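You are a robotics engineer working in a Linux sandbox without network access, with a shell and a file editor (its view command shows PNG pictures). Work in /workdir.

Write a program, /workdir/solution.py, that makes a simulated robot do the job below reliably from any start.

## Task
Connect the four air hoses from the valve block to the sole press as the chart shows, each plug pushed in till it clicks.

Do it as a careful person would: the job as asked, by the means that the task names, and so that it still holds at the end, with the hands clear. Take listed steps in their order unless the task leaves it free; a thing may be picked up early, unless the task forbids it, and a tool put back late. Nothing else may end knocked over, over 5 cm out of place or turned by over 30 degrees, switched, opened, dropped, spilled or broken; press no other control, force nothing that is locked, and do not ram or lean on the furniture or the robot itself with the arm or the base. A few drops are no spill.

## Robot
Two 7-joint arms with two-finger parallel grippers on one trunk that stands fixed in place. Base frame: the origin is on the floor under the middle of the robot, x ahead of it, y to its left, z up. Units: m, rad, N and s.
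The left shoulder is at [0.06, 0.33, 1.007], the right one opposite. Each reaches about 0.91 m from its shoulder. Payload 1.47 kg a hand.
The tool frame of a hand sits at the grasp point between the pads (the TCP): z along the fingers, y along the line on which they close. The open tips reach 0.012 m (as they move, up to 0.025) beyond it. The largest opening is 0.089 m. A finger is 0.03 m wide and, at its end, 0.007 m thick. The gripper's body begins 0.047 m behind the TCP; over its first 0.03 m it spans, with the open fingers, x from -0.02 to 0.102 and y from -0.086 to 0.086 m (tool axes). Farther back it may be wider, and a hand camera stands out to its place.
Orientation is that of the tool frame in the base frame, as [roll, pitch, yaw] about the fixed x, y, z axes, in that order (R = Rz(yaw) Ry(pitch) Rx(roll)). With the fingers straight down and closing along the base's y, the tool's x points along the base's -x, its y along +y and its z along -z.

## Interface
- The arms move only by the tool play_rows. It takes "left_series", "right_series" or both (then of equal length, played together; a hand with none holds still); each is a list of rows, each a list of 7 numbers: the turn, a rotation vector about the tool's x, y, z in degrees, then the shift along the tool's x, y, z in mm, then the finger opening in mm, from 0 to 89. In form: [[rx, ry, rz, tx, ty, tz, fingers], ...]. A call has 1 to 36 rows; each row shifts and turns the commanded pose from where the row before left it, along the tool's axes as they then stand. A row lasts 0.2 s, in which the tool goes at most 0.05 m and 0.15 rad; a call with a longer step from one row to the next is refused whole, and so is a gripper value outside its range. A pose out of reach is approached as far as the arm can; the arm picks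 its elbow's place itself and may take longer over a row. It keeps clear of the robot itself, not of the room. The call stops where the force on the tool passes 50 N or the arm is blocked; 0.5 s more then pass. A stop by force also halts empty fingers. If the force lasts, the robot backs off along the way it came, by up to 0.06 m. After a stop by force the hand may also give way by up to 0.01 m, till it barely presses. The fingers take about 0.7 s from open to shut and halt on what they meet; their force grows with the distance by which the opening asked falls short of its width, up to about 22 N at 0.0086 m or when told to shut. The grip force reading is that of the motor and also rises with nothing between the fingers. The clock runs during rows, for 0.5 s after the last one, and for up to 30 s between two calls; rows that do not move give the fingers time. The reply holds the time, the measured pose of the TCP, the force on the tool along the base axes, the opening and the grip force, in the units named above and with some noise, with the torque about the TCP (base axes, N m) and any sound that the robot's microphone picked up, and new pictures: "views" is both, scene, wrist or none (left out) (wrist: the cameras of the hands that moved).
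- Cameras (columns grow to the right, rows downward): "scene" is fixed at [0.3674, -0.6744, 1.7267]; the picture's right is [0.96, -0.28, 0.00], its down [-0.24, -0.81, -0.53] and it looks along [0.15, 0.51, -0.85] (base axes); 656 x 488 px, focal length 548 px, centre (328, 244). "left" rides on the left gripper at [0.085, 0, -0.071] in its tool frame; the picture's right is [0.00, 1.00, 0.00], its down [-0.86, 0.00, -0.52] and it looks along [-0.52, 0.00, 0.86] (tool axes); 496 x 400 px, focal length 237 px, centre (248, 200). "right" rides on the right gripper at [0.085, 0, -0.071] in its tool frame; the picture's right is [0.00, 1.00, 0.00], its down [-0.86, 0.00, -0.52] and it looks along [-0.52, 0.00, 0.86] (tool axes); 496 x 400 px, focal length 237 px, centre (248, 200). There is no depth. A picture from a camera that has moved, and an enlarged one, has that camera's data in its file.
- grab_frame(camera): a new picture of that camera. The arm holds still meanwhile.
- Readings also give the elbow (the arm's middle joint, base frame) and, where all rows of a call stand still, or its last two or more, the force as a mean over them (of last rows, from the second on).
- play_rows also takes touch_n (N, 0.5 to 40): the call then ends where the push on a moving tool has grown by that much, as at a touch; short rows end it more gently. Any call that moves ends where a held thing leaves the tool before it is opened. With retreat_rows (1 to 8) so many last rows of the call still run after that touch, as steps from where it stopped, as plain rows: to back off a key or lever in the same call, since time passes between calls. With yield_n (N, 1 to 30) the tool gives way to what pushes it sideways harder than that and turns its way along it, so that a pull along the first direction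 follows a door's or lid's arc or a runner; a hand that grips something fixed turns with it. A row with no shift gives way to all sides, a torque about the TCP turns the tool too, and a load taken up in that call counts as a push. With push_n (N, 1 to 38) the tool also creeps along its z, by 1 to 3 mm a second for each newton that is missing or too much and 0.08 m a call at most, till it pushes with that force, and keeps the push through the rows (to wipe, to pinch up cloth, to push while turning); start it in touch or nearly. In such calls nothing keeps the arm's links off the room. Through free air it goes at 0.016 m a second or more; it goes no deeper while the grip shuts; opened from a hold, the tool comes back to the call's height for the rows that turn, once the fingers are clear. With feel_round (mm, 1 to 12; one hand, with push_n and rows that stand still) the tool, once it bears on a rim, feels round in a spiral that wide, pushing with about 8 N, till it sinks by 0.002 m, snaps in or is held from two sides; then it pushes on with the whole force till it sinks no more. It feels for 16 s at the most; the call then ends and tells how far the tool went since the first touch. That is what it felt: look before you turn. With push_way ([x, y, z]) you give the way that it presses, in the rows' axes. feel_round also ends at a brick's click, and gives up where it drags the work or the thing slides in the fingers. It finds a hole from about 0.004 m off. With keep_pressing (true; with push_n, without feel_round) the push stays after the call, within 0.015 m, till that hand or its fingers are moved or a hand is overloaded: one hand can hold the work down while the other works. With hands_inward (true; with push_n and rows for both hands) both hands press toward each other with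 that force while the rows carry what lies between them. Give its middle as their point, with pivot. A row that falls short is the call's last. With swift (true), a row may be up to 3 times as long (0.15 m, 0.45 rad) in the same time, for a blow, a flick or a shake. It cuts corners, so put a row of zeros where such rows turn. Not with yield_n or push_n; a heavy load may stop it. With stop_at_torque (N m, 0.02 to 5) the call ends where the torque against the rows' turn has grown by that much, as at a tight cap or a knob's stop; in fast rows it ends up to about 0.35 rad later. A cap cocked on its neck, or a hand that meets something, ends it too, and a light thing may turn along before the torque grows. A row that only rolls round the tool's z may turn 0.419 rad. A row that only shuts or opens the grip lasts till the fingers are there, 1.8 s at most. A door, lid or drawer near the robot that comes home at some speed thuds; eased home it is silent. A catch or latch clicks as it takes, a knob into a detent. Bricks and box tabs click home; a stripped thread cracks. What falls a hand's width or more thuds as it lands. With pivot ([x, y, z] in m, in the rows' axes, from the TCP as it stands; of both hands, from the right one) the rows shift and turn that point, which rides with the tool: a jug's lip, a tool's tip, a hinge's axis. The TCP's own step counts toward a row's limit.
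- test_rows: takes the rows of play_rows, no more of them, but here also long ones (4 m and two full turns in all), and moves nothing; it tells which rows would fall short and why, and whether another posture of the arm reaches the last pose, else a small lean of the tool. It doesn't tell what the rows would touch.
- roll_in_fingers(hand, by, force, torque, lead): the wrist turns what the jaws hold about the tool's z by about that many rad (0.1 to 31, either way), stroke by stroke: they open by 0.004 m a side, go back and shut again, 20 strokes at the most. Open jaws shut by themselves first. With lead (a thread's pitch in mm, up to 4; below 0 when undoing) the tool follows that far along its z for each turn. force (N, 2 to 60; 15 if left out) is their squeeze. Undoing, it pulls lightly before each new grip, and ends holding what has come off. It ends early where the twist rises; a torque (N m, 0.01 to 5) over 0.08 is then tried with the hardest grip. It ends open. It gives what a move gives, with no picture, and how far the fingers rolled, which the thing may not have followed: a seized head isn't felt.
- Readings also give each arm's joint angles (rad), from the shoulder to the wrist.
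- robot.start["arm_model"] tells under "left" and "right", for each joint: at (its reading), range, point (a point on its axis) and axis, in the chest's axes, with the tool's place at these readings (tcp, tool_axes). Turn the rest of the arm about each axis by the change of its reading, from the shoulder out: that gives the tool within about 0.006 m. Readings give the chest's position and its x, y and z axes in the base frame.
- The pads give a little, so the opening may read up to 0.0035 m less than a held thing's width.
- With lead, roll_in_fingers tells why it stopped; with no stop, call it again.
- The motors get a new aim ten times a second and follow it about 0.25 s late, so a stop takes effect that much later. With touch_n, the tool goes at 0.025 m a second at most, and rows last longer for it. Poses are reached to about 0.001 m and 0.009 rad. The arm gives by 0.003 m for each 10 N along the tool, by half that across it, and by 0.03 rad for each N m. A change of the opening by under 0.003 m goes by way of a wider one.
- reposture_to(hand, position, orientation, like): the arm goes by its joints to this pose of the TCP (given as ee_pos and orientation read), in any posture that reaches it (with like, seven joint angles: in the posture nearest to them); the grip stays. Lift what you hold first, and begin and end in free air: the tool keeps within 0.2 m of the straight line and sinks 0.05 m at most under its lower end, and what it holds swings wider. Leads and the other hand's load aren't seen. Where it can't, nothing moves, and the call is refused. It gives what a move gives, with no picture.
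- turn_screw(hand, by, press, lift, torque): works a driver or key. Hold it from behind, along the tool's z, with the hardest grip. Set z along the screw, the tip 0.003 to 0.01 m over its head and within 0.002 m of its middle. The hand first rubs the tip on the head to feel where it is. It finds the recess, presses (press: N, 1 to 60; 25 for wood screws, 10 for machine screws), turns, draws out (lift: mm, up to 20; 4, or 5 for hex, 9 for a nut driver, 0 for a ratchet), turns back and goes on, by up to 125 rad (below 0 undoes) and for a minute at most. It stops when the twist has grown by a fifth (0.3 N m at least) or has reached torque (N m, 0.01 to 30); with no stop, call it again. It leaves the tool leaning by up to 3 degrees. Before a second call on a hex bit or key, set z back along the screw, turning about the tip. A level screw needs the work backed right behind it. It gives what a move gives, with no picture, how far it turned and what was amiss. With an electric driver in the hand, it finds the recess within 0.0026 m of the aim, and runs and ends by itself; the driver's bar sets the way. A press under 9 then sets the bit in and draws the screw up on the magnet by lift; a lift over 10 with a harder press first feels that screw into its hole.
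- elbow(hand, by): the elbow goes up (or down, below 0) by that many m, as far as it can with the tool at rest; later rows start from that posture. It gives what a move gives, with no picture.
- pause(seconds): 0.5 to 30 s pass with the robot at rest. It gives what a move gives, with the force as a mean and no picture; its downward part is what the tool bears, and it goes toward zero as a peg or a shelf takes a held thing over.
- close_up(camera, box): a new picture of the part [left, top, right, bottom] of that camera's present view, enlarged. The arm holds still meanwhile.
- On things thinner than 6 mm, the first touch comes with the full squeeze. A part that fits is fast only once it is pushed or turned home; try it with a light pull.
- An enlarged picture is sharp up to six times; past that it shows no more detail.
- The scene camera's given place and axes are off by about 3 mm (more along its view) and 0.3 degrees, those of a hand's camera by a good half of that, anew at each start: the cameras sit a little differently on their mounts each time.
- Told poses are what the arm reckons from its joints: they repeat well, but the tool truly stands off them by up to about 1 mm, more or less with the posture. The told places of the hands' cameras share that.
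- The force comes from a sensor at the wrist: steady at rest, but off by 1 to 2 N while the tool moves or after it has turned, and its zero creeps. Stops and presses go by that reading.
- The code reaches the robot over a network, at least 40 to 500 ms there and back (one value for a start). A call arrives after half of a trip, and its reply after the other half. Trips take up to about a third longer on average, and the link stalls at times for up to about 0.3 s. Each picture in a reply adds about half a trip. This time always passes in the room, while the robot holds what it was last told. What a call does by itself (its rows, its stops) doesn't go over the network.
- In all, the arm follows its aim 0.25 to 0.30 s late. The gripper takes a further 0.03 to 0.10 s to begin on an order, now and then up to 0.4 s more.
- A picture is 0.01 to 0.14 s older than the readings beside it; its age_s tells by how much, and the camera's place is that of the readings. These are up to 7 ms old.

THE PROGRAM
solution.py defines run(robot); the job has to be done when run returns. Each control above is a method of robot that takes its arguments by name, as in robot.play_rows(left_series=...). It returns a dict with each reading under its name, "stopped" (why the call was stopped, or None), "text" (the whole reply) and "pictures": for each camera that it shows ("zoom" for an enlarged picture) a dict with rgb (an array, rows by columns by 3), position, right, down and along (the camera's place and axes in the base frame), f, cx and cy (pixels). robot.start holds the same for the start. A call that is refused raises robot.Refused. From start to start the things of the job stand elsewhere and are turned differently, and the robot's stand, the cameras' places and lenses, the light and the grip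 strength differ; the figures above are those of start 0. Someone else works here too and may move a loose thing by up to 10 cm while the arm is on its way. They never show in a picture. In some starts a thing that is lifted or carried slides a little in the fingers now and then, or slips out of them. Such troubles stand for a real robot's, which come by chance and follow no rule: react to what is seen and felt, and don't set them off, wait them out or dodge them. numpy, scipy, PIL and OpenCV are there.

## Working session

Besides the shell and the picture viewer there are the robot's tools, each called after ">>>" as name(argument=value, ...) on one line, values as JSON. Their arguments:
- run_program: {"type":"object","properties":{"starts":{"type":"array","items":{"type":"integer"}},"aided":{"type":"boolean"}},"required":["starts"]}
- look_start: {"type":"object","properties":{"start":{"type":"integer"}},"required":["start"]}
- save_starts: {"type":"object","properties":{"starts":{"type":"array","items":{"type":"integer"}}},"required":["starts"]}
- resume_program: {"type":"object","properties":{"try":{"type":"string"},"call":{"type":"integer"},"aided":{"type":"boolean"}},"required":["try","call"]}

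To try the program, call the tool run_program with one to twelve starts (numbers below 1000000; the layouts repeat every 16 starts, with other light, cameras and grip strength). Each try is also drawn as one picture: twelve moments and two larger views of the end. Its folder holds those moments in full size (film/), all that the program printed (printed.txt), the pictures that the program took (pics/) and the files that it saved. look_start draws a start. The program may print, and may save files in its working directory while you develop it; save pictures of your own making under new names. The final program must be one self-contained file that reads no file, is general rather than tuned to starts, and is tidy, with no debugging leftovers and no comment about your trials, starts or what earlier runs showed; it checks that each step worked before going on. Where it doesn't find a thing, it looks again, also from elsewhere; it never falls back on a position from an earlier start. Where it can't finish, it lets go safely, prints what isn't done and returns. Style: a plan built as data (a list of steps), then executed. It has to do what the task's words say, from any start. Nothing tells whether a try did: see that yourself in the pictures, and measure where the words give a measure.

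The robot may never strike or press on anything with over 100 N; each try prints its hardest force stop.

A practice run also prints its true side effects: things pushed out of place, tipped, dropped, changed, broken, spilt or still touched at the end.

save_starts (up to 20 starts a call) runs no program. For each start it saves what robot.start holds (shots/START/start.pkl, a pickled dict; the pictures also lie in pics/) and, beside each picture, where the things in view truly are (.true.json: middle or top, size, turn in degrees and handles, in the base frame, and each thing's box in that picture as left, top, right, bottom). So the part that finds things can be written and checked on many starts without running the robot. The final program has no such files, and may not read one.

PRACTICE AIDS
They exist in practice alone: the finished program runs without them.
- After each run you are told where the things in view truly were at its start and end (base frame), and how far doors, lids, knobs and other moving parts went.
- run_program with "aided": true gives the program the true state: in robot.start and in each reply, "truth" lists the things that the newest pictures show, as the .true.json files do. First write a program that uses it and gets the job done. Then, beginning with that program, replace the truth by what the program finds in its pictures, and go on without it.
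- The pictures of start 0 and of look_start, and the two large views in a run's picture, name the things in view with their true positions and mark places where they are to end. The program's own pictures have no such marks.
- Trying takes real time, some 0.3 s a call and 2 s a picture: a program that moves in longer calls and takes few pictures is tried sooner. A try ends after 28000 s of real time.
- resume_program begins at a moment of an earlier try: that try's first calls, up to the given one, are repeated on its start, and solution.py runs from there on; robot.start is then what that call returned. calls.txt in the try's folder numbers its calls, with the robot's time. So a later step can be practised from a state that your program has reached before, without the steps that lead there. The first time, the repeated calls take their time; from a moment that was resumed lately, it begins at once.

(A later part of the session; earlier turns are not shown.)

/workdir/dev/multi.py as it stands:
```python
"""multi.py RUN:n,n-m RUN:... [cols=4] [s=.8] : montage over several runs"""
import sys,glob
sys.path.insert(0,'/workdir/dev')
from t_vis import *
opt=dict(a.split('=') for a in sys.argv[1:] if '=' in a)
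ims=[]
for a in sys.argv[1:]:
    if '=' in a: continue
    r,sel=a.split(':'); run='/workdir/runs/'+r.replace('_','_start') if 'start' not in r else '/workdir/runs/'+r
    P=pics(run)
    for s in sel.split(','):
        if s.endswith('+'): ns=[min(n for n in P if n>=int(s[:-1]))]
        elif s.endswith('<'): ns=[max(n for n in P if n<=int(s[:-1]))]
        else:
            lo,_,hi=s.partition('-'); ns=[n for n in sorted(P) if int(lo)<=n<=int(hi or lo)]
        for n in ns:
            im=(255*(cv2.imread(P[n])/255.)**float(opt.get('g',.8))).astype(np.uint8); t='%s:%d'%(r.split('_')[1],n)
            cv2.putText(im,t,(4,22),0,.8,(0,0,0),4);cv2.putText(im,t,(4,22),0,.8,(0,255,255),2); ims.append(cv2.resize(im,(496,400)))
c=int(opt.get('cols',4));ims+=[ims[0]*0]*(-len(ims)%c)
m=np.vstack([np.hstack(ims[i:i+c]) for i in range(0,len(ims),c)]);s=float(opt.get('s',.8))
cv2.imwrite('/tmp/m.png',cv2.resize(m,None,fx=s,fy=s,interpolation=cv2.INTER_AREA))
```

```bash
cd /workdir; cat dev/p2_vision.py
```

```text
# ---------------------------------------------------------------- pictures

# Hue, half its range in degrees, and the least saturation.
TINTS = dict(red=(-3, 14, 0.3), yellow=(52, 11, 0.3), green=(137, 24, 0.3), blue=(224, 15, 0.36),
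             brass=(41, 13, 0.27), orange=(18, 12, 0.3))


class View:
    """A picture with its camera."""

    def __init__(self, shot, gains=1.0, offset=(0, 0, 0)):
        self.axes = np.column_stack([shot["right"], shot["down"], shot["along"]])
        self.eye = np.asarray(shot["position"]) + self.axes @ offset
        self.focal = shot["f"]
        self.centre = np.array([shot["cx"], shot["cy"]]) - 0.5
        self.rgb = cv2.GaussianBlur((shot["rgb"] * gains).astype(np.float32), (0, 0), 0.7)
        self.hsv = cv2.cvtColor(self.rgb, cv2.COLOR_RGB2HSV)
        self.bright = np.ascontiguousarray(self.hsv[..., 2])
        self.size = np.array(self.bright.shape[::-1])
        self.tints = {}

    def project(self, points):
        local = (points - self.eye) @ self.axes
        return self.centre + self.focal * local[..., :2] / np.maximum(local[..., 2:], 1e-3)

    def shows(self, points, border=0):
        pixels = self.project(points)
        return np.all((pixels >= border) & (pixels <= self.size - 1 - border), axis=-1)

    def ray(self, pixels):
        flat = (np.asarray(pixels) - self.centre) / self.focal
        return unit(flat @ self.axes[:, :2].T + self.axes[:, 2])

    def on_level(self, pixels, level):
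        ray = self.ray(pixels)
        return self.eye + ray * (level - self.eye[2]) / np.minimum(ray[..., 2:], -1e-3)

    def grain(self, point):
        """The size of a pixel at that point."""
        return (point - self.eye) @ self.axes[:, 2] / self.focal

    def tint(self, name):
        """How strongly each pixel has this colour."""
        if name not in self.tints:
            hue, spread, least = TINTS[name]
            off = np.abs((self.hsv[..., 0] - hue + 180) % 360 - 180)
            saturation = self.hsv[..., 1]
            self.tints[name] = (saturation * self.bright * np.clip((spread - off) / 4 + 0.5, 0, 1)
                                * np.clip(2 * saturation / least - 0.8, 0, 1))
        return self.tints[name]

    def mask(self, name):
        tint = self.tint(name)
        nearby = cv2.dilate(tint, np.ones((5, 5)))
        vivid = self.hsv[..., 1] > TINTS[name][2]
        return ((tint > np.maximum(14, 0.35 * nearby)) & vivid).astype(np.uint8)

    def cover(self, names, spread):
        return cv2.dilate(np.max([self.mask(name) for name in names], axis=0), np.ones((spread, spread)))

    def read(self, image, points):
        return sample(image, self.project(points))


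def sample(image, pixels):
    grid = np.asarray(pixels, np.float32)
    flat = grid.reshape(-1, grid.shape[-2], 2)
    return cv2.remap(np.asarray(image, np.float32), flat, None, cv2.INTER_LINEAR,
                     borderMode=cv2.BORDER_REPLICATE).reshape(grid.shape[:-1] + image.shape[2:])


def blobs(mask, least=1):
    """The pixels (column, row) of each connected part of a mask."""
    count, labels, stats, _ = cv2.connectedComponentsWithStats(mask.astype(np.uint8))
    found = []
    for label in range(1, count):
        left, top, width, height, area = stats[label]
        if area >= least:
            part = labels[top:top + height, left:left + width] == label
            found.append(np.argwhere(part)[:, ::-1] + (left, top))
    return found


def grey_gains(rgb):
    """The channel gains that take a camera's colour cast off the grey things that it sees."""
    pixels = rgb.reshape(-1, 3)[::5].astype(float)
    gains = np.ones(3)
    for tolerance in (0.25, 0.12):
        even = pixels * gains
        grey = (np.ptp(even, axis=1) < tolerance * even.max(1)) & (np.abs(even.max(1) - 155) < 85)
        if grey.any():
            gains = 1 / np.median(pixels[grey] / pixels[grey].mean(1, keepdims=True), axis=0)
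    return gains


def finger_corner(bright, near, side):
    """By how many pixels an open finger's back looks ragged, and the pixel of its tip's outer corner."""
    first, fine = near + (-side * 30, -14), 8
    rows, columns = np.mgrid[:44 * fine, :60 * fine] / fine
    patch = sample(bright, first + np.dstack([side * columns, rows]))
    patch -= np.percentile(patch, 8)
    behind = cv2.dilate(patch, np.ones((6 * fine + 1,) * 2))
    finger = max(blobs(patch < np.maximum(25, 0.4 * behind)), key=len)
    outer = np.zeros(len(patch))
    np.maximum.at(outer, finger[:, 1], finger[:, 0])
    top = np.argmax(np.bincount(finger[:, 1]) > 6 * fine)
    flank = np.arange(top + 3 * fine, min(top + 17 * fine, len(patch)))
    if top == 0 or len(flank) < 8 * fine:
        return np.inf, near
    low, corner, high = np.percentile(outer[flank] - FINGER_SLANT * (flank - top), (20, 50, 80))
    return (high - low) / fine, first + np.array([side * corner, top]) / fine


def mount_offset(views):
    """How far a hand's camera sits from its told place, judged by the open fingertips, or None."""
    view, pictures = views[0], [view.bright for view in views]
    corners = []
    for side in (-1, 1):
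        tip = OPEN_TIPS_MIDDLE + (side * OPEN_TIPS_SPAN / 2, 0, 0)
        ragged, corner = best_first(finger_corner(bright, view.centre + view.focal * tip[:2] / tip[2], side)
                                    for bright in pictures + [np.max(pictures, axis=0)])[0]
        if ragged > 0.8:
            return None
        corners.append(corner)
    span, skew = corners[1] - corners[0]
    middle = np.r_[np.mean(corners, axis=0) - view.centre, view.focal] * OPEN_TIPS_SPAN / span
    return OPEN_TIPS_MIDDLE - middle if abs(skew) < 2.5 else None


# ---------------------------------------------------------------- finding the fixtures

def spot_fixture(view, fixture, bench):
    """The rough pose of a fixture from the pattern of its brass sockets, or None."""
    pattern = np.array(list(fixture["ports"].values()))
    level = bench + pattern[0, 2] - SOCKET_HEIGHT / 2
    spots = []
    for blob in blobs(cv2.morphologyEx(view.mask("brass"), cv2.MORPH_CLOSE, np.ones((2, 2))), 6):
        spot = view.on_level(blob.mean(0), level)
        if 0.009 < (np.ptp(blob, axis=0).max() + 1) * view.grain(spot) < 0.045:
            spots.append(spot)
    best, least = None, 0.008
    span = pattern[-1] - pattern[0]
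    for first, last in itertools.permutations(spots, 2):
        yaw = wrap(heading(last - first) - heading(span))
        if abs(length(last - first) - length(span)) > 0.015 or abs(yaw) > np.pi / 3:
            continue
        axes = turn(yaw * UP)
        pose = Pose((first + last - axes @ (pattern[0] + pattern[-1])) / 2, axes)
        miss = length(placed(pose, pattern)[:, None] - spots).min(1).max()
        if miss < least:
            best, least = Pose(np.r_[pose.place[:2], bench], axes), miss
    return best


def socket_mouth(view, near, reach):
    """The pixel of the socket's hole nearest to a point, and how clearly it shows (up to 1)."""
    cell = 0.0005
    half = int((reach + 0.01) / cell)
    rows, columns = np.mgrid[-half:half + 1, -half:half + 1] * cell
    grid = near + np.dstack([rows, columns, 0 * rows])
    brass = view.read(view.tint("brass"), grid)
    brass /= np.maximum(cv2.dilate(brass, np.ones((15, 15))), 30)
    radius = np.hypot(*np.mgrid[-18:19, -18:19]) * cell
    face, hole = (radius > 0.005) & (radius < 0.008), radius < 0.003
    inside = cv2.filter2D(brass, -1, hole / hole.sum())
    angle = np.arctan2(*np.mgrid[-18:19, -18:19])
    sectors = [face & (np.cos(angle - k * np.pi / 3) > 0.8) for k in range(6)]
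    around = np.array([cv2.filter2D(brass, -1, sector / sector.sum()) for sector in sectors])
    score = cv2.GaussianBlur((around.min(0) + around.mean(0)) / 2 - inside, (0, 0), 1)
    best = np.unravel_index(score.argmax(), score.shape)
    return view.project(grid[best]), score[best]


def measure_fixture(view, fixture, rough):
    """The pose of a fixture, with the bench's height, from the holes of its sockets, or None."""
    pattern = np.array(list(fixture["ports"].values()))
    mouths = [socket_mouth(view, port, 0.018) for port in placed(rough, pattern)]
    seen = [score > 0.3 for _, score in mouths]
    if sum(seen) < 3:
        return None
    pixels = np.array([pixel for pixel, _ in mouths])[seen]

    def pose(x):
        return Pose(rough.place + x[:3], turn(x[3] * UP) @ rough.axes)

    fit = least_squares(lambda x: (view.project(placed(pose(x), pattern[seen])) - pixels).ravel(),
                        np.zeros(4))
    return pose(fit.x) if np.abs(fit.fun).max() * view.grain(rough.place) < 0.0015 else None


# ---------------------------------------------------------------- reading the chart

def print_pattern(ink):
    """Lettering cut to its outline and scaled, so that two can be compared by a dot product."""
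    left, top, width, height = cv2.boundingRect(ink.astype(np.uint8))
    if width < 3 or height < 3:
        return np.zeros(32 * 96)
    cut = ink[top:top + height, left:left + width].astype(np.float32)
    cut = cv2.GaussianBlur(cut, (0, 0), height / 12, borderType=cv2.BORDER_CONSTANT)
    cut = cv2.resize(cut, (96, 32), interpolation=cv2.INTER_AREA).ravel()
    return unit(cut - cut.mean())


def read_labels(cells, words):
    """Which of the words stands in each black cell, or None where that isn't plain."""
    seen, known = [], []
    for cell in cells:
        dark = cell < np.mean(np.percentile(cell, (5, 95)))
        parts = blobs(dark, 50)
        if not parts:
            return None
        box = np.zeros(cell.shape, np.uint8)
        cv2.fillConvexPoly(box, cv2.convexHull(max(parts, key=len).astype(np.int32)), 1)
        seen.append(print_pattern(cv2.erode(box, np.ones((7, 7)), borderValue=0) & ~dark))
    for word in words:
        sheet = np.zeros((120, 500), np.uint8)
        cv2.putText(sheet, word, (20, 95), cv2.FONT_HERSHEY_SIMPLEX, 3, 1, 11)
        known.append(print_pattern(sheet))
    likeness = np.array(seen) @ np.array(known).T
    ranked = sorted((sum(likeness[row, k] for row, k in enumerate(order)), order)
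                    for order in itertools.permutations(range(len(words))))
    (second, _), (best, order) = ranked[-2:]
    plain = min(likeness[row, k] for row, k in enumerate(order)) > 0.5 and best > second + 0.2
    return [words[k] for k in order] if plain else None


def read_chart(view):
    """The chart's rows, one for each valve in turn, as (valve, hose colour, cylinder), or None."""
    bars = []
    for colour in COLOURS:
        lines = []
        for blob in blobs(view.mask(colour), 80):
            short, long = sorted(cv2.minAreaRect(blob.astype(np.float32))[1])
            if 7 * short < long < 40 * short and len(blob) > 0.7 * (short + 1) * (long + 1):
                middle = blob.mean(0)
                along = np.linalg.svd(blob - middle, full_matrices=False)[2][0]
                along *= np.sign((view.ray(middle - along) - view.ray(middle + along)) @ LEFT)
                lines.append((len(blob), colour, [middle - along * long / 2, middle + along * long / 2]))
        if not lines:
            return None
        bars.append(max(lines, key=lambda line: line[0])[1:])
    across = bars[0][1][1] - bars[0][1][0]
    bars.sort(key=lambda bar: bar[1][0] @ (-across[1], across[0]))
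    ends = np.float32([end for _, pair in bars for end in pair])
    square = np.float32([(x, 50 + 80 * row) for row in range(4) for x in (110, 430)])
    warp = cv2.findHomography(ends, square)[0]
    if warp is None or length(cv2.perspectiveTransform(ends[None], warp)[0] - square).max() > 10:
        return None
    rows = np.split(cv2.warpPerspective(view.bright, warp, (660, 320), borderValue=255), 4)
    cylinders = read_labels([row[:, 430:635] for row in rows], list(SOLE_PRESS["ports"]))
    return cylinders and list(zip(VALVE_BLOCK["ports"], [colour for colour, _ in bars], cylinders))


# ---------------------------------------------------------------- finding plugs

def spot_plugs(view, colour, level):
    """Rough poses of the plugs of one colour, taken to lie flat with their axis at that level."""
    mask = view.mask(colour)
    fine = cv2.resize(mask.astype(np.float32), None, fx=2, fy=2, interpolation=cv2.INTER_CUBIC) > 0.5
    pixels = np.dstack(np.meshgrid(np.arange(view.size[0]), np.arange(view.size[1])))
    grain = cv2.resize(np.minimum(view.grain(view.on_level(pixels, level)), 0.004), None, fx=2, fy=2)
    thickness = cv2.distanceTransform(fine.astype(np.uint8), cv2.DIST_L2, 5) * grain / 2
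    angles = np.radians(np.arange(0, 360, 4))
    along = np.array([toward(angle) for angle in angles])
    across = np.cross(UP, along)
    plugs = []
    for core in blobs(thickness > 0.0047, 3):
        centre = view.on_level((core.mean(0) - 0.5) / 2, level)
        if np.ptp(core, axis=0).max() * view.grain(centre) / 2 > 0.032:
            continue

        def mean(image, stations, sides):
            s, t = np.array(list(itertools.product(stations, sides))).T / 1000
            return view.read(image, centre + along[:, None] * s[:, None] + across[:, None] * t[:, None]).mean(1)

        light = mean(view.bright, (-6, 0, 6), (0,)).mean()
        body = mean(mask, (-10, -6, 6, 10), (-6, 0, 6))
        clear = 1 - mean(mask, (-8, 0, 8), (-12, -10, 10, 12))
        collar = 1 - mean(mask, (18, 21, 24, 27), (-2, 0, 2))
        boot = mean(view.bright < 0.5 * light, (-18, -16, -14), (-2, 0, 2))
        hose = np.max([mean(mask, (-23, -26, -29, -32), (side,)) * (1 - abs(side) / 10)
                       for side in range(-3, 4)], axis=0)
        score = 2 * body + clear + collar + boot + hose
        best = score.argmax()
        if body[best] > 0.7 and clear[best] > 0.5 and hose[best] + boot[best] > 0.6:
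            plugs.append((score[best], Pose(centre, axes_from(along[best], UP))))
    return [plug for _, plug in sorted(plugs, key=lambda pair: -pair[0])]


def is_new(plug, known):
    return all(length(plug.place - other.place) > 0.03 for other in known)


def lies_alike(plug, other, within):
    return length(plug.place - other.place) < within and plug.axes[:, 2] @ other.axes[:, 2] > 0.85


def room_beside(view, plug, colours):
    """How far from a plug's axis the nearest hose of these colours lies, where the fingers go."""
    sides = np.arange(-0.03, 0.0305, 0.001)
    grid = [[(HOSE_RADIUS - FLAT, side, station) for side in sides] for station in (-0.002, 0.003, 0.008)]
    points = placed(Pose(plug.place, axes_from(plug.axes[:, 2], UP)), grid)
    return min([np.abs(sides)[view.read(view.mask(colour), points).mean(0) > 0.3].min(initial=1)
                for colour in colours], default=1)


def trace_hose(views, colour, level):
    """Points in space on a hose: those that have its colour in all the views."""
    masks = []
    for view in views:
        alike = view.cover([colour] + ["orange"] * (colour == "red"), 1)
        broad = cv2.morphologyEx(alike, cv2.MORPH_OPEN, np.ones((25, 25)))
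        thin = view.mask(colour) > cv2.dilate(broad, np.ones((15, 15)))
        masks.append(cv2.GaussianBlur(thin.astype(np.float32), (0, 0), 1.5))
    pixels = np.argwhere((masks[0] > 0.5) & (masks[0] > 0.9 * cv2.dilate(masks[0], np.ones((3, 3)))))[:, ::-1]
    if not len(pixels):
        return np.zeros((0, 3))
    pixels = pixels[::1 + len(pixels) // 1500]
    points = np.array([views[0].on_level(pixels, level + rise) for rise in np.arange(-0.03, 0.22, 0.001)])
    agreement = np.prod([view.read(mask, points) * view.shows(points)
                         for view, mask in zip(views[1:], masks[1:])], axis=0)
    plateau = agreement > 0.9 * agreement.max(0)
    lowest, highest = plateau.argmax(0), len(points) - 1 - plateau[::-1].argmax(0)
    sure = (agreement.max(0) > 0.3) & (highest - lowest < 35)
    return points[(lowest + highest) // 2, np.arange(len(pixels))][sure]


def hose_handles(points, anchor):
    """Poses on the plain and level parts of a traced hose, each after its run from the anchor."""
    points = np.r_[[anchor], points]
    apart = length(points[:, None] - points)
    run = dijkstra(apart * (1 + np.minimum(apart, 0.1) / 0.3), indices=0)
    for k in np.unique(run // 0.012, return_index=True)[1]:
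        near = apart[k] < 0.015
        spread = points[near] - points[near].mean(0)
        along = unit((run[near] - run[near].mean()) @ spread)
        plain = near.sum() > 10 and np.ptp(spread @ along) > 0.02 and length(np.cross(spread, along)).mean() < 0.002
        if plain and abs(along[2]) < 0.7 and run[k] > 0.18:
            yield run[k], Pose(points[near].mean(0), axes_from(along * (1, 1, 0), UP))


# ---------------------------------------------------------------- fitting shapes to edges

Edges = namedtuple("Edges", "points along inner tinted")


def edge(first, last, inner=None, count=7):
    """Points on a straight edge; with inner, the colour lies on that point's side of it."""
    first, last = np.asarray(first, float), np.asarray(last, float)
    points = first + np.linspace(0.12, 0.88, count)[:, None] * (last - first)
    return Edges(points, np.tile(unit(last - first), (count, 1)),
                 np.tile(first if inner is None else inner, (count, 1)), np.full(count, inner is not None))


def join(edges):
    return Edges(*(np.concatenate(part) for part in zip(*edges)))


def plug_outline(eye, held=False):
    """The edges of a plug that show from eye, in its own axes; fingers shade a held one's sides."""
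    faces = np.array([toward(k * np.pi / 3) for k in range(6)])
    facing = faces @ eye >= min(FLAT, max(faces @ eye))
    edges = []
    for k in range(6):
        before, after = (CORNER * toward((k + side) * np.pi / 3) for side in (-0.5, 0.5))
        if facing[k]:
            for station in (BODY, -BODY):
                edges.append(edge(before + station * UP, after + station * UP, FLAT * faces[k]))
            edges.append(edge(before + COLLAR * UP, after + COLLAR * UP, count=5))
        if facing[k] and facing[(k + 1) % 6]:
            edges.append(edge(after - BODY * UP, after + BODY * UP))
            edges.append(edge(after + BODY * UP, after + COLLAR * UP, count=5))
        elif (facing[k] or facing[(k + 1) % 6]) and not held:
            edges.append(edge(after - BODY * UP, after + BODY * UP, np.zeros(3), 14))
    if held:
        for side in (-PIN, PIN):
            rim = side * unit(np.cross(UP, eye))
            edges.append(edge(rim + (COLLAR + 0.002) * UP, rim + (TIP - 0.002) * UP))
    return join(edges)


def socket_outline(eye):
    """The edges of a socket's brass that show from eye, from the middle of its top."""
    facing = heading(eye)
    edges = []
    for side in (-1, 1):
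        rim = SOCKET_RADIUS * toward(facing + side * np.arccos(min(1, SOCKET_RADIUS / length(eye[:2]))))
        edges.append(edge(rim, rim - 0.013 * UP, -0.006 * UP, 16))
    far = facing + np.pi if eye[2] > 0 else facing
    arcs = [(SOCKET_RADIUS, far + np.linspace(-1.3, 1.3, 24), lambda point: point - 0.002 * UP)]
    if unit(eye)[2] > 0.15:
        arcs.append((RING_RADIUS, np.linspace(0, 2 * np.pi, 24, endpoint=False), lambda point: 2 * point))
    for radius, angles, inner in arcs:
        points = radius * np.array([toward(angle) for angle in angles])
        edges.append(Edges(points, unit(np.cross(UP, points)), inner(points), np.full(len(points), True)))
    return join(edges)


def trace_edges(view, colour, pose, edges, reach):
    """Search across each edge point: its pixel, the edge's normal, and how sure it is (0 to 1)."""
    pixels = view.project(placed(pose, edges.points))
    along = unit(view.project(placed(pose, edges.points + 1e-4 * edges.along)) - pixels)
    normal = along[:, ::-1] * (1, -1)
    inward = np.sum((view.project(placed(pose, edges.inner)) - pixels) * normal, axis=1) > 0
    normal[inward] *= -1
    span = max(3.0, reach / view.grain(pose.place))
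    offsets = np.arange(-np.ceil(span) - 4, np.ceil(span) + 4.1, 0.5)
    lines = pixels[:, None] + offsets[:, None] * normal[:, None]
    rgb = np.mean([sample(view.rgb, lines + k * along[:, None]) for k in range(-3, 4)], axis=0)
    rgb = cv2.blur(rgb, (3, 1))
    hue, saturation, bright = np.moveaxis(cv2.cvtColor(rgb, cv2.COLOR_RGB2HSV), 2, 0)
    off = np.abs((hue - TINTS[colour][0] + 180) % 360 - 180)
    tint = saturation * bright / (bright + 25) * np.clip((40 - off) / 20, 0, 1)
    slope = length(rgb[:, 6:-10] - rgb[:, 10:-6])
    contrast = slope / (bright[:, 8:-8] + 25)
    ends = (tint[:, 16:] < 0.6 * tint[:, :-16]) & (tint[:, :-16] > 0.1)
    sure = np.clip(contrast / 0.08 - 0.3, 0, 1) * np.where(edges.tinted[:, None] & ~ends, 0.2, 1)
    sure *= (slope >= np.roll(slope, 1, 1)) & (slope > np.roll(slope, -1, 1))
    sure[:, [0, -1]] = 0
    offsets = offsets[8:-8]
    best = np.argmax(sure * np.sqrt(contrast) * np.exp(-(offsets / span) ** 2), axis=1)
    index = np.arange(len(best))
    low, top, high = (slope[index, best + k] for k in (-1, 0, 1))
    shift = offsets[best] + 0.25 * np.clip((high - low) / np.maximum(2 * top - low - high, 1e-9), -1, 1)
    return pixels + shift[:, None] * normal, normal, sure[index, best] * view.shows(placed(pose, edges.points), 5)


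def fit_shape(views, colour, outline, guess, doubt, reaches, cover=None):
    """Fit a shape's pose to its edges in the views.

    doubt is how far guess may be off along and about its own axes. Returns the pose and the
    share of the outline that the last view bears out, sparing some that the mask cover hides.
    """
    doubt, x = np.asarray(doubt), np.zeros(6)

    def pose(x):
        return compose(guess, Pose(x[:3] * doubt[:3], turn(x[3:] * doubt[3:])))

    def misses(x, view, edges, pixels, normal, _):
        return np.sum((view.project(placed(pose(x), edges.points)) - pixels) * normal, axis=1)

    for reach in reaches:
        traces = []
        for view in views:
            edges = outline(placed(inverse(pose(x)), view.eye))
            pixels, normal, sure = trace_edges(view, colour, pose(x), edges, reach)
            traces.append((view, edges, pixels, normal, sure * (edges.tinted | (reach < 0.002))))
        used = np.concatenate([trace[-1] for trace in traces])
        slack = max(0.6, 0.15 * reach / views[-1].grain(guess.place))
        for _ in range(5):
            miss, *moved = (np.concatenate([misses(x + step, *trace) for trace in traces])
                            for step in 1e-3 * np.eye(7, 6, -1))
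            slopes = (np.array(moved) - miss) * 1e3
            weighted = slopes * used / (1 + (miss / slack) ** 2)
            x = x - np.linalg.solve(weighted @ slopes.T + np.eye(6), weighted @ miss + x)
    borne_out = traces[-1][-1] * np.exp(-(misses(x, *traces[-1]) / 1.5) ** 2)
    weights = 0.6 * edges.tinted / edges.tinted.sum() + 0.4 / len(borne_out)
    hidden = 0 if cover is None else views[-1].read(cover, placed(pose(x), edges.points))
    return pose(x), weights @ borne_out / (1 - min(0.3, weights @ (hidden * (1 - borne_out))))


def fit_plug(view, colour, guess, held=False):
    """The exact pose of a plug near guess, however it has rolled, tipped or slid, or None."""
    doubt = (0.004, 0.0015, 0.004, 0.05, 0.2, 0.2) if held else (0.02, 0.008, 0.008, 0.2, 0.2, 0.2)
    cover = view.cover([other for other in COLOURS if other != colour], 5)
    best, most = None, 0
    for slide, tip, roll in itertools.product((0, 0.007, -0.007), (0, 0.5, -0.5), (0, 0.35, -0.35)):
        start = compose(guess, Pose(slide * UP, turn(tip * LEFT) @ turn(roll * UP)))
        plug, support = fit_shape([view], colour, lambda eye: plug_outline(eye, held), start, doubt,
                                  (0.005, 0.003, 0.0015, 0.0008), cover)
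        support -= held * min(0.15, 30 * length(plug.place - guess.place))
        pin_raised = max(0, plug.axes[2, 2] - 0.05)        # unlikely: a hose lifts the other end
        merit = support - 0.5 * (1 - plug.axes[:, 2] @ guess.axes[:, 2]) - 0.3 * pin_raised
        if support > 0.6 and merit > most:
            best, most = plug, merit
        if most > 0.82:
            break
    return best
```

```bash
cd /workdir; cat dev/p4_cell.py; cat dev/hook.py dev/build.sh dev/t_vis.py dev/res.py
```

```text
# ---------------------------------------------------------------- the work place

LEANS = np.radians((45, 53, 38))        # of the fingers against the plug's axis
GRIP_STATION = 0.003                    # where along the plug the fingers' corner passes its axis
GRIP_DEPTH = 0.006                      # and by how much
DEEP_GRIP = 0.008
GRIP_OPENING = 0.024
SIDE_SHIFTS = [(0, 0), (0.0025, 0), (-0.0025, 0)]      # of a grasp, across and along the plug
BODY_SHIFTS = [(aside, along) for along in (0, 0.006, -0.006, 0.014) for aside, _ in SIDE_SHIFTS]
NECK_SHIFTS = [(2 * aside, -0.032) for aside, _ in SIDE_SHIFTS]
FINGER_ROOM = GRIP_OPENING / 2 + FINGER_THICK
FINGER_CORNER = np.array([-FINGER_HALF, 0, FINGER_END])
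PIN_LENGTH = TIP - COLLAR
ARCH_LOSS = 0.1                         # of a hose's reach, as it rises from an upright plug
STROKE = 0.04                           # by which the fingertips rake a plug
STRIP = -0.19                           # the free strip before the fixtures, from the press's middle
STAGING, LOOKOUT, LIFT, HOVER = 0.26, 0.13, 0.07, 0.05      # heights over a grasp or a seat

# The hand behind the fingers as balls (x, y, z, radius) in tool axes.
HAND_BALLS = np.array(
    [(0, side * y, z, r) for side in (-1, 1) for y, z, r in ((25, -25, 17), (42, -48, 22), (22, -70, 28))]
    + [(0, 0, -100, 44), (0, 0, -138, 48), (0, 0, -178, 42), (0, 0, -220, 48), (0, 0, -265, 55),
       (-47, 0, -100, 27), (92, 0, -82, 21), (68, 0, -100, 12), (48, 0, -116, 12)]) / 1000
FOREARM_RADIUS = 0.065

Route = namedtuple("Route", "cost arm joints lean side poses")


def grasp_for(plug, lean, depth=GRIP_DEPTH):
    """The tool pose that takes a lying plug, leaning back over its hose (below 0: over its pin)."""
    lying = axes_from(np.sign(lean) * plug.axes[:, 2], UP)
    axes = lying @ turn(-abs(lean) * LEFT)
    station = np.interp(abs(lean), (max(LEANS), np.pi / 2), (GRIP_STATION, -FINGER_HALF))
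    return Pose(plug.place + lying @ (-depth, 0, station) - axes @ FINGER_CORNER, axes)


def lookout_for(arm, grasp):
    """The pose over a grasp from which the camera sees the plug clear of the fingers."""
    return arm.drawn_in(shifted(grasp, LOOKOUT * UP + 0.04 * np.cross(grasp.axes[:, 1], UP)))


def descents(arm, grasp):
    """The tracks of joint angles on which an arm gets from high over a grasp down to it."""
    high = arm.drawn_in(shifted(grasp, STAGING * UP))
    way = [high] + subdivide(high, [lookout_for(arm, grasp), shifted(grasp, LIFT * UP), grasp], 0.04)
    return list(filter(None, (arm.follow(joints, way) for joints in arm.postures(high))))


def held_at(lean, depth):
    """The pose in the hand of a plug that is taken so."""
    plug = Pose(np.zeros(3), axes_from(AHEAD, UP))
    return compose(inverse(grasp_for(plug, lean, depth)), plug)


def seat_for(socket, held, side):
    """The tool pose, with the hand toward the heading side, at which a held plug is home."""
    axes = axes_from(-UP, toward(side)) @ axes_from(held.axes[:, 2], -UP).T
    return Pose(socket - axes @ placed(held, COLLAR * UP), axes)


def in_pads(held):
    """A plug's pose in the hand once the pads have squeezed it into their middle."""
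    return Pose(held.place * (1, 0, 1), axes_from(held.axes[:, 2] * (1, 0, 1), held.axes[:, 0]))


def grip_depth(held):
    """How far the fingers' corner reaches past a held plug's axis."""
    return (held.place - FINGER_CORNER) @ axes_from(held.axes[:, 2], -UP)[:, 0]


def carry_path(start, end, yaw, arch, via=()):
    """The poses from start to end, turning by yaw about the vertical and passing arch over the end."""
    corners = np.array([start.place, *via, end.place])[:, :2]
    run = np.r_[0, np.cumsum(length(np.diff(corners, axis=0)))]
    count = 2 + int(max(run[-1] / 0.025, np.hypot(yaw, np.pi / 2) / 0.09))
    unturned = Pose(end.place, turn(-yaw * UP) @ end.axes)
    top = max(start.place[2], end.place[2] + arch)
    poses = []
    for part in np.linspace(0, 1, count):
        place = [np.interp(part * run[-1], run, column) for column in corners.T]
        height = np.interp(part, (0, 0.25, 0.85, 1), (start.place[2], top, top, end.place[2]))
        poses.append(Pose(np.r_[place, height], turn(part * yaw * UP) @ between(start, unturned, part).axes))
    return poses


class Bench:
    """The fixtures, what is plugged into them, and the ways of a hand among them."""

    def __init__(self, valves, press):
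        self.level = (valves.place[2] + press.place[2]) / 2
        self.fixtures = [(VALVE_BLOCK, valves), (SOLE_PRESS, press)]
        self.ports = {name: placed(pose, port) for fixture, pose in self.fixtures
                      for name, port in fixture["ports"].items()}
        self.plugged = {}           # port: colour
        self.strip = compose(press, Pose(np.array([STRIP, 0.17, FLAT]), np.eye(3)))

    def gap(self, points):
        """The distance of points from the fixtures with their sockets and seated plugs."""
        tops = [port + (COLLAR - BOOT) * (name in self.plugged) * UP for name, port in self.ports.items()]
        off = points[..., None, :] - tops
        gaps = [np.hypot(*np.maximum(0, [length(off[..., :2]) - SOCKET_RADIUS, off[..., 2]])).min(-1)]
        for fixture, pose in self.fixtures:
            x0, x1, y0, y1, top = np.array(fixture["boxes"]).T
            x, y, z = np.moveaxis(placed(inverse(pose), points)[..., None], -2, 0)
            outside = np.maximum(0, [np.maximum(x0 - x, x - x1), np.maximum(y0 - y, y - y1), z - top])
            gaps.append(np.linalg.norm(outside, axis=0).min(-1))
        return np.min(gaps, axis=0)

    def hose_gap(self, points):
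        """The distance of points from where the connected hoses roughly hang."""
        line = [np.zeros((1, 3))]
        for first, last in itertools.combinations(self.plugged, 2):
            if self.plugged[first] == self.plugged[last]:
                line += [np.linspace(self.ports[first], self.ports[last], 25) + rise * UP for rise in (0.04, 0.07)]
        return length(points[..., None, :] - np.concatenate(line)).min(-1)

    def hand_gaps(self, poses):
        """At each pose, how far the hand's body is from anything solid, and from the hoses."""
        balls = np.array([placed(pose, HAND_BALLS[:, :3]) for pose in poses])
        solid = np.minimum(self.gap(balls), balls[..., 2] - self.level)
        return (solid - HAND_BALLS[:, 3]).min(1), (self.hose_gap(balls) - HAND_BALLS[:, 3]).min(1)

    def finger_gap(self, poses, opening):
        skin = [(x, side * (opening / 2 + thick), z) for x in np.linspace(-FINGER_HALF, FINGER_HALF, 5)
                for z in (FINGER_END, 0.017, 0.01, -0.005, -0.02) for side in (-1, 1)
                for thick in (0, FINGER_THICK if z > 0.01 else 0.013)]
        return self.gap(np.array([placed(pose, skin) for pose in poses])).min()

    def arm_gap(self, arm, track):
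        """How near the hand and the forearm come to anything solid in these postures."""
        poses, pivots, _ = zip(*(arm.forward(joints) for joints in track))
        forearm = np.array([np.linspace(points[3], points[5], 7) for points in pivots])
        solid = np.minimum(self.gap(forearm), forearm[..., 2] - self.level)
        return min(self.hand_gaps(poses)[0].min(), solid.min() - FOREARM_RADIUS)

    def leeway(self, grasp, opening=GRIP_OPENING):
        """How far the fingers and the hand stay from anything solid on their way down to a grasp."""
        way = [shifted(grasp, rise * UP) for rise in (0.004, 0.015, 0.04, 0.08)]
        return min(self.finger_gap(way, opening), self.hand_gaps(way)[0].min() / 2)

    def free_grasp(self, plug, lean, shifts, least=0.001):
        """The grasp for a plug, with one of the shifts where a fixture is near; None if there is no room."""
        axes = axes_from(plug.axes[:, 2], UP)
        grasps = [shifted(grasp_for(plug, lean), axes @ (0, *shift)) for shift in shifts]
        leeways = np.minimum([self.leeway(grasp) for grasp in grasps], 0.004)
        best = np.argmax(leeways - 0.06 * length(shifts) + (leeways > 0.001))
        return grasps[best] if leeways[best] > least else None

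    def can_seat(self, seat, held):
        """Whether a plug held so can be pushed home: enough of it in the pads, and room for the hand."""
        room = min(self.finger_gap([seat], 2 * CORNER + 0.002), self.hand_gaps([seat])[0][0])
        return grip_depth(held) > 0.002 and room > 0

    def needs_tow(self, plug):
        """Whether a plug lies at the fixtures while its hose leads away from them."""
        return self.gap(plug.place) < FINGER_ROOM and plug.axes[:, 2] @ self.strip.axes[:, 0] > 0.1

    def is_loose(self, tail):
        return all(length(tail - self.ports[name]) > 0.001 for name in self.plugged)

    def detour(self, start, socket, tail):
        """Where to draw a hose first, so that its loose tail isn't dragged in among the fixtures."""
        span, via = length(tail - start), []
        dragged = socket + (span - ARCH_LOSS) * unit(tail - socket)
        if self.is_loose(tail) and self.gap(np.r_[dragged[:2], tail[2]]) < 0.07:
            first, last = placed(inverse(self.strip), [start, tail])[:, 1]
            for distance in np.arange(0.02, 0.42, 0.01):
                if length(tail - socket) < span - 0.7 * ARCH_LOSS:
                    return via
                via = [placed(self.strip, (-0.02, first + distance * np.sign(first - last), 0))]
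                tail = via[0] + min(span, length(tail - via[0])) * unit(tail - via[0])
        return []

    def carries(self, grasp, held, port, tail):
        """The free ways (cost, side, poses) from a grasp to over a port, best first.

        tail is where the hose leads; the hand stays on the other side of the plug.
        """
        socket, start = self.ports[port], shifted(grasp, LIFT * UP)
        via = self.detour(grasp.place, socket, tail)
        pointing = heading(grasp.axes @ held.axes[:, 2])
        found = []
        for side in np.radians(np.arange(90, 271, 10)):
            seat = seat_for(socket, held, side)
            solid, soft = self.hand_gaps([seat, shifted(seat, 0.04 * UP), shifted(seat, -0.06 * seat.axes[:, 2])])
            if solid.min() < 0.004:
                continue
            apart = abs(wrap(heading(tail - socket) - side))
            cost = (0.3 * abs(wrap(side - np.pi)) + 3 * max(0, 1.9 - apart) ** 2
                    + 100 * max(0, 0.015 - solid.min()) + 40 * max(0, 0.02 - soft.min()))
            for yaw in wrap(side - pointing) + 2 * np.pi * np.array([-1, 0, 1]):
                ways = []
                for arch in (0.01, 0.05, 0.09) if abs(yaw) < 4 else ():
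                    poses = carry_path(start, shifted(seat, HOVER * UP), yaw, arch, via)
                    pins = np.array([placed(compose(pose, held), TIP * UP) for pose in poses])
                    solid_way, soft_way = self.hand_gaps(poses)
                    bearing = heading((tail - pins).T) - np.linspace(pointing, pointing + yaw, len(pins))
                    if solid_way.min() > 0.012 and self.gap(pins).min() > 0.025:
                        brush = np.maximum(0, [0.015 - soft_way, 0.04 - self.hose_gap(pins)]).max(0)[:-2].sum()
                        kink = max(0, 0.8 - np.abs(wrap(bearing[len(pins) // 3:])).min())
                        ways.append((cost + 0.2 * abs(yaw) + 5 * arch + 10 * brush + 4 * kink, side, poses))
                found += best_first(ways)[:1]
        return best_first(found)

    def routes(self, arm, descent, lean, carries):
        """The carries that this arm can make at the end of this descent, best first."""
        found = []
        for cost, side, poses in carries:
            if found and cost > min(route.cost for route in found) + 0.5:
                break
            track = arm.follow(descent[-1], poses + [shifted(poses[-1], -(HOVER + 0.01) * UP)])
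            if track and self.arm_gap(arm, track[-2::-4]) > 0.01:
                strain = max(map(arm.strain, descent + track)) + arm.strain(track[-1])
                jerk = np.abs(np.diff(descent + track[1:-1], axis=0)).max()
                found.append(Route(cost + strain + 3 * jerk, arm, descent[0], lean, side, poses))
        return best_first(found)

    def best_routes(self, arms, plug, port, tail):
        """The best route for each hand, lean and posture that can take this plug to the port."""
        found = []
        for rank, lean in enumerate(LEANS):
            grasp = self.free_grasp(plug, lean, SIDE_SHIFTS)
            carries = grasp and self.carries(grasp, held_at(lean, GRIP_DEPTH), port, tail)
            for arm in arms if carries else ():
                for descent in descents(arm, grasp):
                    routes = self.routes(arm, descent, lean, carries)
                    found += [route._replace(cost=route.cost + rank) for route in routes[:1]]
            if found and min(route.cost for route in found) < 5:
                break
        return best_first(found)

    def rests(self, plug, tail, lead, clutter):
        """Poses on the free strip for a plug, the best first: about lead away from its tail, or as far
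        as draws a loose tail clear of the fixtures."""
        grid = itertools.product(np.arange(-0.05, 0.035, 0.01), np.arange(-0.5, 0.51, 0.02), (0,))
        spots = placed(self.strip, list(grid))
        ways = unit((spots - tail) * (0.3, 1, 0))
        bodies = spots + np.array([-0.015, 0, 0.015])[:, None, None] * ways
        room = KDTree(np.r_[clutter, [-UP]]).query(bodies)[0].min(0)
        span, apart = length(plug.place - tail), length(spots - tail)
        beyond = apart - max(span, length(lead))
        trailing = spots + np.minimum(span + 0.03, apart)[:, None] * unit((tail - spots) * (1, 1, 0))
        cost = (0.5 * length(spots - plug.place) + np.abs(beyond + 0.02)
                + np.maximum(0, 15 * (0.045 - self.gap(trailing)) if self.is_loose(tail) else 40 * beyond)
                + 30 * np.maximum(0, 0.026 - room) + 5 * np.maximum(0, 0.045 - room)
                + 10 * np.maximum(0, 0.04 - self.gap(spots))
                + 4 * np.maximum(0, 0.09 - self.gap(spots + 0.08 * UP))
                + 4 * np.maximum(0, 0.12 - (spots - tail) @ unit(lead)))
        return [Pose(spots[k], axes_from(ways[k], UP)) for k in cost.argsort()[[0, 2, 6]]]

    def removals(self, arms, plug, rests, shifts):
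        """The routes that lift an awkward plug from any side to over one of the rests, best first."""
        found = []
        for lean in np.radians((88, -88, 70, -70, 50, -50, 40)):
            grasp = self.free_grasp(plug, lean, shifts)
            if grasp is None:
                continue
            start = shifted(grasp, LIFT * UP)
            hold = compose(inverse(Pose(plug.place, axes_from(plug.axes[:, 2], UP))), grasp)
            risk = (25 * max(0, 0.02 - self.hand_gaps([grasp, start])[1].min()) - 0.7 * abs(lean)
                    + 150 * max(0, 0.007 - self.leeway(grasp))
                    + 15 * length(grasp.place - grasp_for(plug, lean).place))
            ways = []
            for rest in rests:
                end = shifted(compose(rest, hold), LIFT * UP)
                yaw = wrap(heading(rest.axes[:, 2]) - heading(plug.axes[:, 2]))
                paths = [carry_path(start, end, yaw, arch) for arch in (0, 0.05, 0.1)]
                ways += [poses for poses in paths if self.finger_gap(poses[1:], GRIP_OPENING) > 0.008][:1]
            for arm in arms if ways else ():
                for descent, (rank, poses) in itertools.product(descents(arm, grasp), enumerate(ways)):
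                    track = arm.follow(descent[-1], poses + [shifted(poses[-1], -LIFT * UP)])
                    if track and self.arm_gap(arm, (descent + track)[::3]) > 0:
                        cost = max(map(arm.strain, descent + track)) + risk + 0.3 * rank
                        found.append(Route(cost, arm, descent[0], lean, None, poses))
        return best_first(found)

    def strokes(self, arms, plug):
        """The routes on which shut fingers draw across a plug's top and away from the fixtures, best first."""
        top, found = plug.place + (FLAT + FINGER_END) * UP, []
        for angle, start in itertools.product(np.radians(np.arange(0, 360, 20)), (-0.005, 0.003, 0.011)):
            way = toward(angle)
            poses = [Pose(top + (start + run) * way, axes_from(-UP, way)) for run in np.linspace(0, STROKE, 4)]
            if min(self.leeway(pose, 0) for pose in poses) > 0.001:
                found.append((start - min(0.03, self.gap(plug.place + 0.7 * STROKE * way)) + 0.003 * way[0]
                              + 0.02 * abs(way @ plug.axes[:, 2]), poses))
        return [Route(cost, arm, descent[0], None, None, poses) for cost, poses in best_first(found)[:3]
                for arm in arms for descent in descents(arm, poses[0]) if arm.follow(descent[-1], poses)]


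# ======== DEV HOOK
import time, functools, pickle, traceback
np.set_printoptions(precision=4, suppress=True, linewidth=200)
import builtins, sys
_TR = open('trace.txt', 'w')
def print(*a):
    builtins.print(*a, file=_TR, flush=True)
    if sys.exc_info()[0] not in (None, Setback) and str(a[0]).startswith('Setback'): builtins.print(traceback.format_exc(), file=_TR)
    if str(a[0])[:1] not in ' #': builtins.print(*a)
def _f(x):
    if isinstance(x, Plug): return 'P(%s z=%s room %.3f)' % (x.place, x.axes[:, 2].round(3), x.room)
    if isinstance(x, Pose): return 'P(%s z=%s)' % (x.place, x.axes[:, 2].round(3))
    if isinstance(x, Route): return 'R(%s c%.1f l%d s%d)' % (x.arm.name, x.cost, round(np.degrees(x.lean or 0)), round(np.degrees(x.side or 0)))
    if isinstance(x, Arm): return x.name
    if isinstance(x, View): return 'view'
    if isinstance(x, (list, tuple)): return '[' + ', '.join(_f(y) for y in x[:4]) + ']'
    if isinstance(x, (float, np.floating)): return '%.4f' % x
    return str(x)
class _Link:
    n = 0; clock = 0; detail = False
    def __init__(s, r): s.r = r; s.start = r.start; s.Refused = r.Refused
    def __getattr__(s, k):
        def call(**a):
            _Link.n += 1
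            try: r = getattr(s.r, k)(**a)
            except s.Refused as e: _Link.n -= 1; print('   #%d REFUSED' % _Link.n, k, e); raise
            _Link.clock = r.get('clock', _Link.clock)
            if r.get('stopped') or r.get('heard') or 'short' in r['text']:
                print('   #%d' % _Link.n, k, r.get('stopped'), 'HEARD %s' % r['heard'] if r.get('heard') else '', [l for l in r['text'].split('\n') if 'short' in l])
            return r
        return call
def _trace(owner, name, args=()):
    f = getattr(owner, name) if owner else globals()[name]
    @functools.wraps(f)
    def g(*a, **k):
        r = f(*a, **k)
        print('  #%d t=%.0f' % (_Link.n, _Link.clock), name, *[_f(a[i]) for i in args], '->', _f(r)); return r
    setattr(owner, name, g) if owner else globals().__setitem__(name, g)
for _n, _a in dict(survey=(), find_fixture=(), find_plugs=(1,), measure_plug=(2,), push_home=(), lay_down=(), draw_out=(), measure_held=(), line_up=(), push=(), lay_aside=(), rake=(), tow=(), unhook=(), plug_in=(), inspect=()).items():
    if hasattr(Job, _n): _trace(Job, _n, _a)
_trace(Bench, 'best_routes'); _trace(None, 'mount_offset'); _trace(Bench, 'removals'); _trace(Bench, 'rests'); _trace(Bench, 'strokes')
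_LOG = []
_fs = fit_shape
def fit_shape(views, colour, *a):
    r = _fs(views, colour, *a); _S.append(round(float(r[1]), 2))
    if colour == 'brass': print('     socket', r[0].place, _S.pop()); _LOG.append(('socket', _Link.n, a[1], r[0], views[-1].eye, views[-1].axes))
    return r
_S = []
_fp = fit_plug
def fit_plug(view, colour, guess, *a, **k):
    _S.clear(); r = _fp(view, colour, guess, *a, **k); print('     supports', _S); _LOG.append(('plug', _Link.n, guess, r, view.eye, view.axes, colour, a, k)); return r
_mv = Arm.move
def _move(s, *g, **k):
    r = _mv(s, *g, **k)
    if _Link.detail:
        print('      aim-pose', ((s.aim.place - s.pose.place) * 1000).round(1), 'pos', s.pose.place, 'F', s.force, 'w', s.reading('grip_width'), s.reading('grip_force'))
        _LOG.append(('move', _Link.n, s.name, tuple(s.aim), tuple(s.pose), s.joints, s.force, s.reading('torque')))
    return r
Arm.move = _move
_gr = Arm.grip
def _grip(s, o):
    _gr(s, o)
    if o < .05: print('   #%d grip' % _Link.n, s.name, o, s.pose.place, 'w', s.reading('grip_width'), s.reading('grip_force'), 'q', s.joints.round(2))
Arm.grip = _grip
_pu = Job.push
def _push(s, *a):
    _Link.detail = True; _LOG.append(('push', _Link.n))
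    try: return _pu(s, *a)
    finally: _Link.detail = False
Job.push = _push
_co = Job.connect
def _connect(s, step, *a):
    print('#%d t=%.0f STEP' % (_Link.n, _Link.clock), tuple(step))
    _LOG.append(('state', _Link.n, [tuple(p) for _, p in s.bench.fixtures], dict(s.bench.plugged), [(a.gains, a.offset) for a in s.arms], tuple(step)))
    return _co(s, step, *a)
Job.connect = _connect
_run = run
def run(robot):
    t = time.time()
    try: _run(_Link(robot))
    finally:
        print('calls', _Link.n, 'clock', _Link.clock, 'real %.0f' % (time.time() - t))
        pickle.dump([[tuple(y)[:2] if isinstance(y, (Pose, Plug)) else y for y in x] for x in _LOG], open('log.pkl', 'wb'))
#!/bin/bash
cd /workdir
cat dev/p1_geo.py > solution.py; echo >> solution.py; cat dev/p2_vision.py >> solution.py; echo >> solution.py; cat dev/p3_arm.py dev/p4_cell.py dev/p5_job.py >> solution.py
for x in "$@"; do cat dev/$x.py >> solution.py; done
python -c "import ast;ast.parse(open('solution.py').read())"; wc -l solution.py
import sys,glob,pickle,json,time
exec(open('dev/p1_geo.py').read()+open('dev/p2_vision.py').read())
sys.path.insert(0,'dev'); from geo import load
def V(f,off=(0,0,0)):
    p=load(f);return View(p,grey_gains(p['rgb']),off)
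def draw(v,pose,outline,scale=2,gamma=.6):
    im=cv2.resize((255*np.clip(v.rgb[:,:,::-1]/255.,0,1)**gamma).astype(np.uint8),None,fx=scale,fy=scale,interpolation=cv2.INTER_CUBIC)
    e=outline(placed(inverse(pose),v.eye))
    for (u,w),t in zip((v.project(placed(pose,e.points))+.5)*scale-.5,e.tinted): cv2.circle(im,(int(round(u)),int(round(w))),1,(255,0,255) if t else (0,255,255),-1)
    return im
def pics(run):
    import os
    run=run if os.path.isdir(run) else glob.glob('/workdir/runs/%s*'%run)[0]
    fs=[f for f in sorted(glob.glob(run+'/pics/*.png'),key=lambda f:int(os.path.basename(f).split('_')[0])) if not os.path.basename(f).startswith('000')]
    ns=[int(l.split()[0]) for l in open(run+'/calls.txt') if 'grab_frame' in l or 'close_up' in l]
    if '/015_' in run:
        for r in [int(l.split()[0][1:]) for l in open(run+'/printed.txt') if 'REFUSED' in l]: ns=[n+(n>=r) for n in ns]
    if len(fs)<len(ns):
        first=int(open(run+'/calls.txt').read().split('\n')[-2].split()[0])-int([l for l in open(run+'/trace.txt') if l.startswith('calls')][0].split()[1])
        ns=[n-first for n in ns if n>first]
    if len(fs)!=len(ns): print('mismatch',len(fs),len(ns))
    return dict(zip(ns,fs))
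if __name__=='__main__':
  for s in list(range(32))+[48,64]:
    out=[]
    for c in('scene','left','right'):
        v=V(f'shots/{s}/pics/000_{c}');r=[spot_fixture(v,F,.74) for F in(VALVE_BLOCK,SOLE_PRESS)];ch=read_chart(v)
        out.append(' '.join('-' if x is None else '%.3f,%.3f'%tuple(x.place[:2]) for x in r)+' '+('-' if ch is None else ''.join(a+b[0]+c[0] for a,b,c in ch)))
    print(s,' | '.join(out))
  P='runs/008_start0/pics/'
  L=[V(P+n) for n in('000_left','002_left','015_left')];R=[V(P+n) for n in('000_right','005_right','007_right')]
  ol,orr=mount_offset(L),mount_offset(R);print(ol,orr,mount_offset(L[2:]),mount_offset(R[2:]))
  print(read_chart(V(P+'018_left')),read_chart(V(P+'019_zoom')))
  for n,o,F in(('016_zoom',ol,VALVE_BLOCK),('015_left',ol,VALVE_BLOCK),('008_zoom',orr,SOLE_PRESS),('007_right',orr,SOLE_PRESS)):
    v=V(P+n,o);r=spot_fixture(V(P+'000_scene'),F,.74);m=measure_fixture(v,F,r);print(n,m.place,heading(m.axes[:,0]),[socket_mouth(v,p,.018)[1].round(2) for p in placed(m,list(F['ports'].values()))])
  for n,o in(('002_left',ol),('005_right',orr)):
    v=V(P+n,o)
    for c in COLOURS: print(n,c,[(p.place.round(3).tolist(),int(np.degrees(heading(p.axes[:,2])))) for p in spot_plugs(v,c,.747)])

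_D = {'model': {'left': {'at': [0.75835, -0.1857, -0.12095, 1.505, -0.02217, 1.82177, -2.50839], 'range': [[-3.05433, 3.05433], [-2.02458, 2.05949], [-3.05433, 3.05433], [-0.05236, 3.15905], [-3.05433, 3.05433], [-1.65806, 3.10669], [-3.05433, 3.05433]], 'point': [[0.06, 0.33, 0.0], [0.06, 0.33, 0.0], [0.0207, 0.3672, 0.288], [0.0623, 0.3366, 0.2976], [0.3153, 0.1528, 0.4574], [0.3153, 0.1528, 0.4574], [0.3764, 0.1078, 0.3604]], 'axis': [[0.0, 0.0, -1.0], [0.6877, 0.726, 0.0], [0.134, -0.127, -0.9828], [0.5967, 0.8022, -0.0223], [-0.7807, 0.5738, -0.2475], [0.5924, 0.8056, -0.0008], [0.0012, 0.0001, 1.0]], 'slides': [False, False, False, False, False, False, False], 'tcp': [0.3762, 0.1078, 0.2106], 'tool_axes': [[-1.0, 0.0008, 0.0012], [0.0008, 1.0, -0.0001], [-0.0012, -0.0001, -1.0]]}, 'right': {'at': [1.30778, -0.5311, -0.49655, 1.60186, -0.26878, 2.00085, -2.38569], 'range': [[-3.05433, 3.05433], [-2.02458, 2.05949], [-3.05433, 3.05433], [-0.05236, 3.15905], [-3.05433, 3.05433], [-1.65806, 3.10669], [-3.05433, 3.05433]], 'point': [[0.06, -0.33, 0.0], [0.06, -0.33, 0.0], [0.0214, -0.4733, 0.2526], [0.0559, -0.4414, 0.276], [0.2736, -0.2644, 0.4872], [0.2736, -0.2644, 0.4872], [0.329, -0.2122, 0.3903]], 'axis': [[0.0, 0.0, 1.0], [-0.9656, 0.2601, 0.0], [-0.1317, -0.4891, 0.8622], [-0.7422, 0.6253, 0.2413], [0.6609, 0.6231, 0.4184], [-0.686, 0.7276, 0.0001], [0.0011, 0.0011, -1.0]], 'slides': [False, False, False, False, False, False, False], 'tcp': [0.3292, -0.212, 0.2405], 'tool_axes': [[-1.0, -0.0001, -0.0011], [-0.0001, 1.0, 0.0011], [0.0011, 0.0011, -1.0]]}}, 'cams': {'left': {'f': 237.0, 'cx': 248.0, 'cy': 200.0}, 'right': {'f': 237.0, 'cx': 248.0, 'cy': 200.0}}, 'fix': [[[0.6539158271233674, 0.11561054349168905, 0.7421144438237922], [[0.9999999951668522, 9.831731992165064e-05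, 0.0], [-9.831731992165064e-05, 0.9999999951668522, 0.0], [0.0, 0.0, 1.0]]], [[0.7090785941079859, -0.23916959220740974, 0.741553962373049], [[0.9999986191845167, -0.0016618149897199, 0.0], [0.0016618149897199004, 0.9999986191845167, 0.0], [0.0, 0.0, 1.0]]]], 'plugged': {'OUTER': 'yellow', '4': 'yellow', 'TOE': 'blue', '3': 'blue', '2': 'red', 'HEEL': 'red', 'INNER': 'green'}, 'cal': [[[0.9791666666666665, 0.9937694704049844, 1.0292682926829269], [-0.001823311971175186, 0.0006766285895239837, 0.0023208284285841235]], [[0.9849340866290021, 0.9893617021276596, 1.0279329608938548], [-0.0011205488960019585, 0.0006935317933177525, -0.0038134384958609935]]], 'steps': [('yellow', 'OUTER', '4')]}
TRIES = (7,)
def _run(robot):
    robot.start = dict(robot.start, arm_model=_D['model'], pictures={h: dict(_D['cams'][h], rgb=np.full((400, 496, 3), 128)) for h in HANDS})
    if 'left_ee_pos' not in robot.start: robot.start = dict(robot.pause(seconds=0.5), arm_model=robot.start['arm_model'], pictures=robot.start['pictures'])
    job = Job(robot); job.bench = Bench(*(Pose(*map(np.array, p)) for p in _D['fix'])); job.bench.plugged = dict(_D['plugged'])
    for a, c in zip(job.arms, _D['cal']): a.gains, a.offset = map(np.array, c)
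    for fixture, pose in job.bench.fixtures:
        for eye in ((-0.27, 0, 0.37), (-0.31, 0.1, 0.35), (-0.36, 0, 0.3)):
            v = job.look_from(pose.place + eye, pose.place + 0.08 * UP, 0.45)
            if v:
                arm = min(job.arms, key=lambda a: length(a.pose.place - v.eye))
                for name in fixture['ports']:
                    arm.look(job.bench.ports[name] + 0.01 * UP, 0.1); print('port', name, _Link.n, arm.name)
```

```bash
cd /workdir; python dev/multi.py 049_65:3-6,9-12,15-18 cols=4 s=.7
```

```text
(no output)
```

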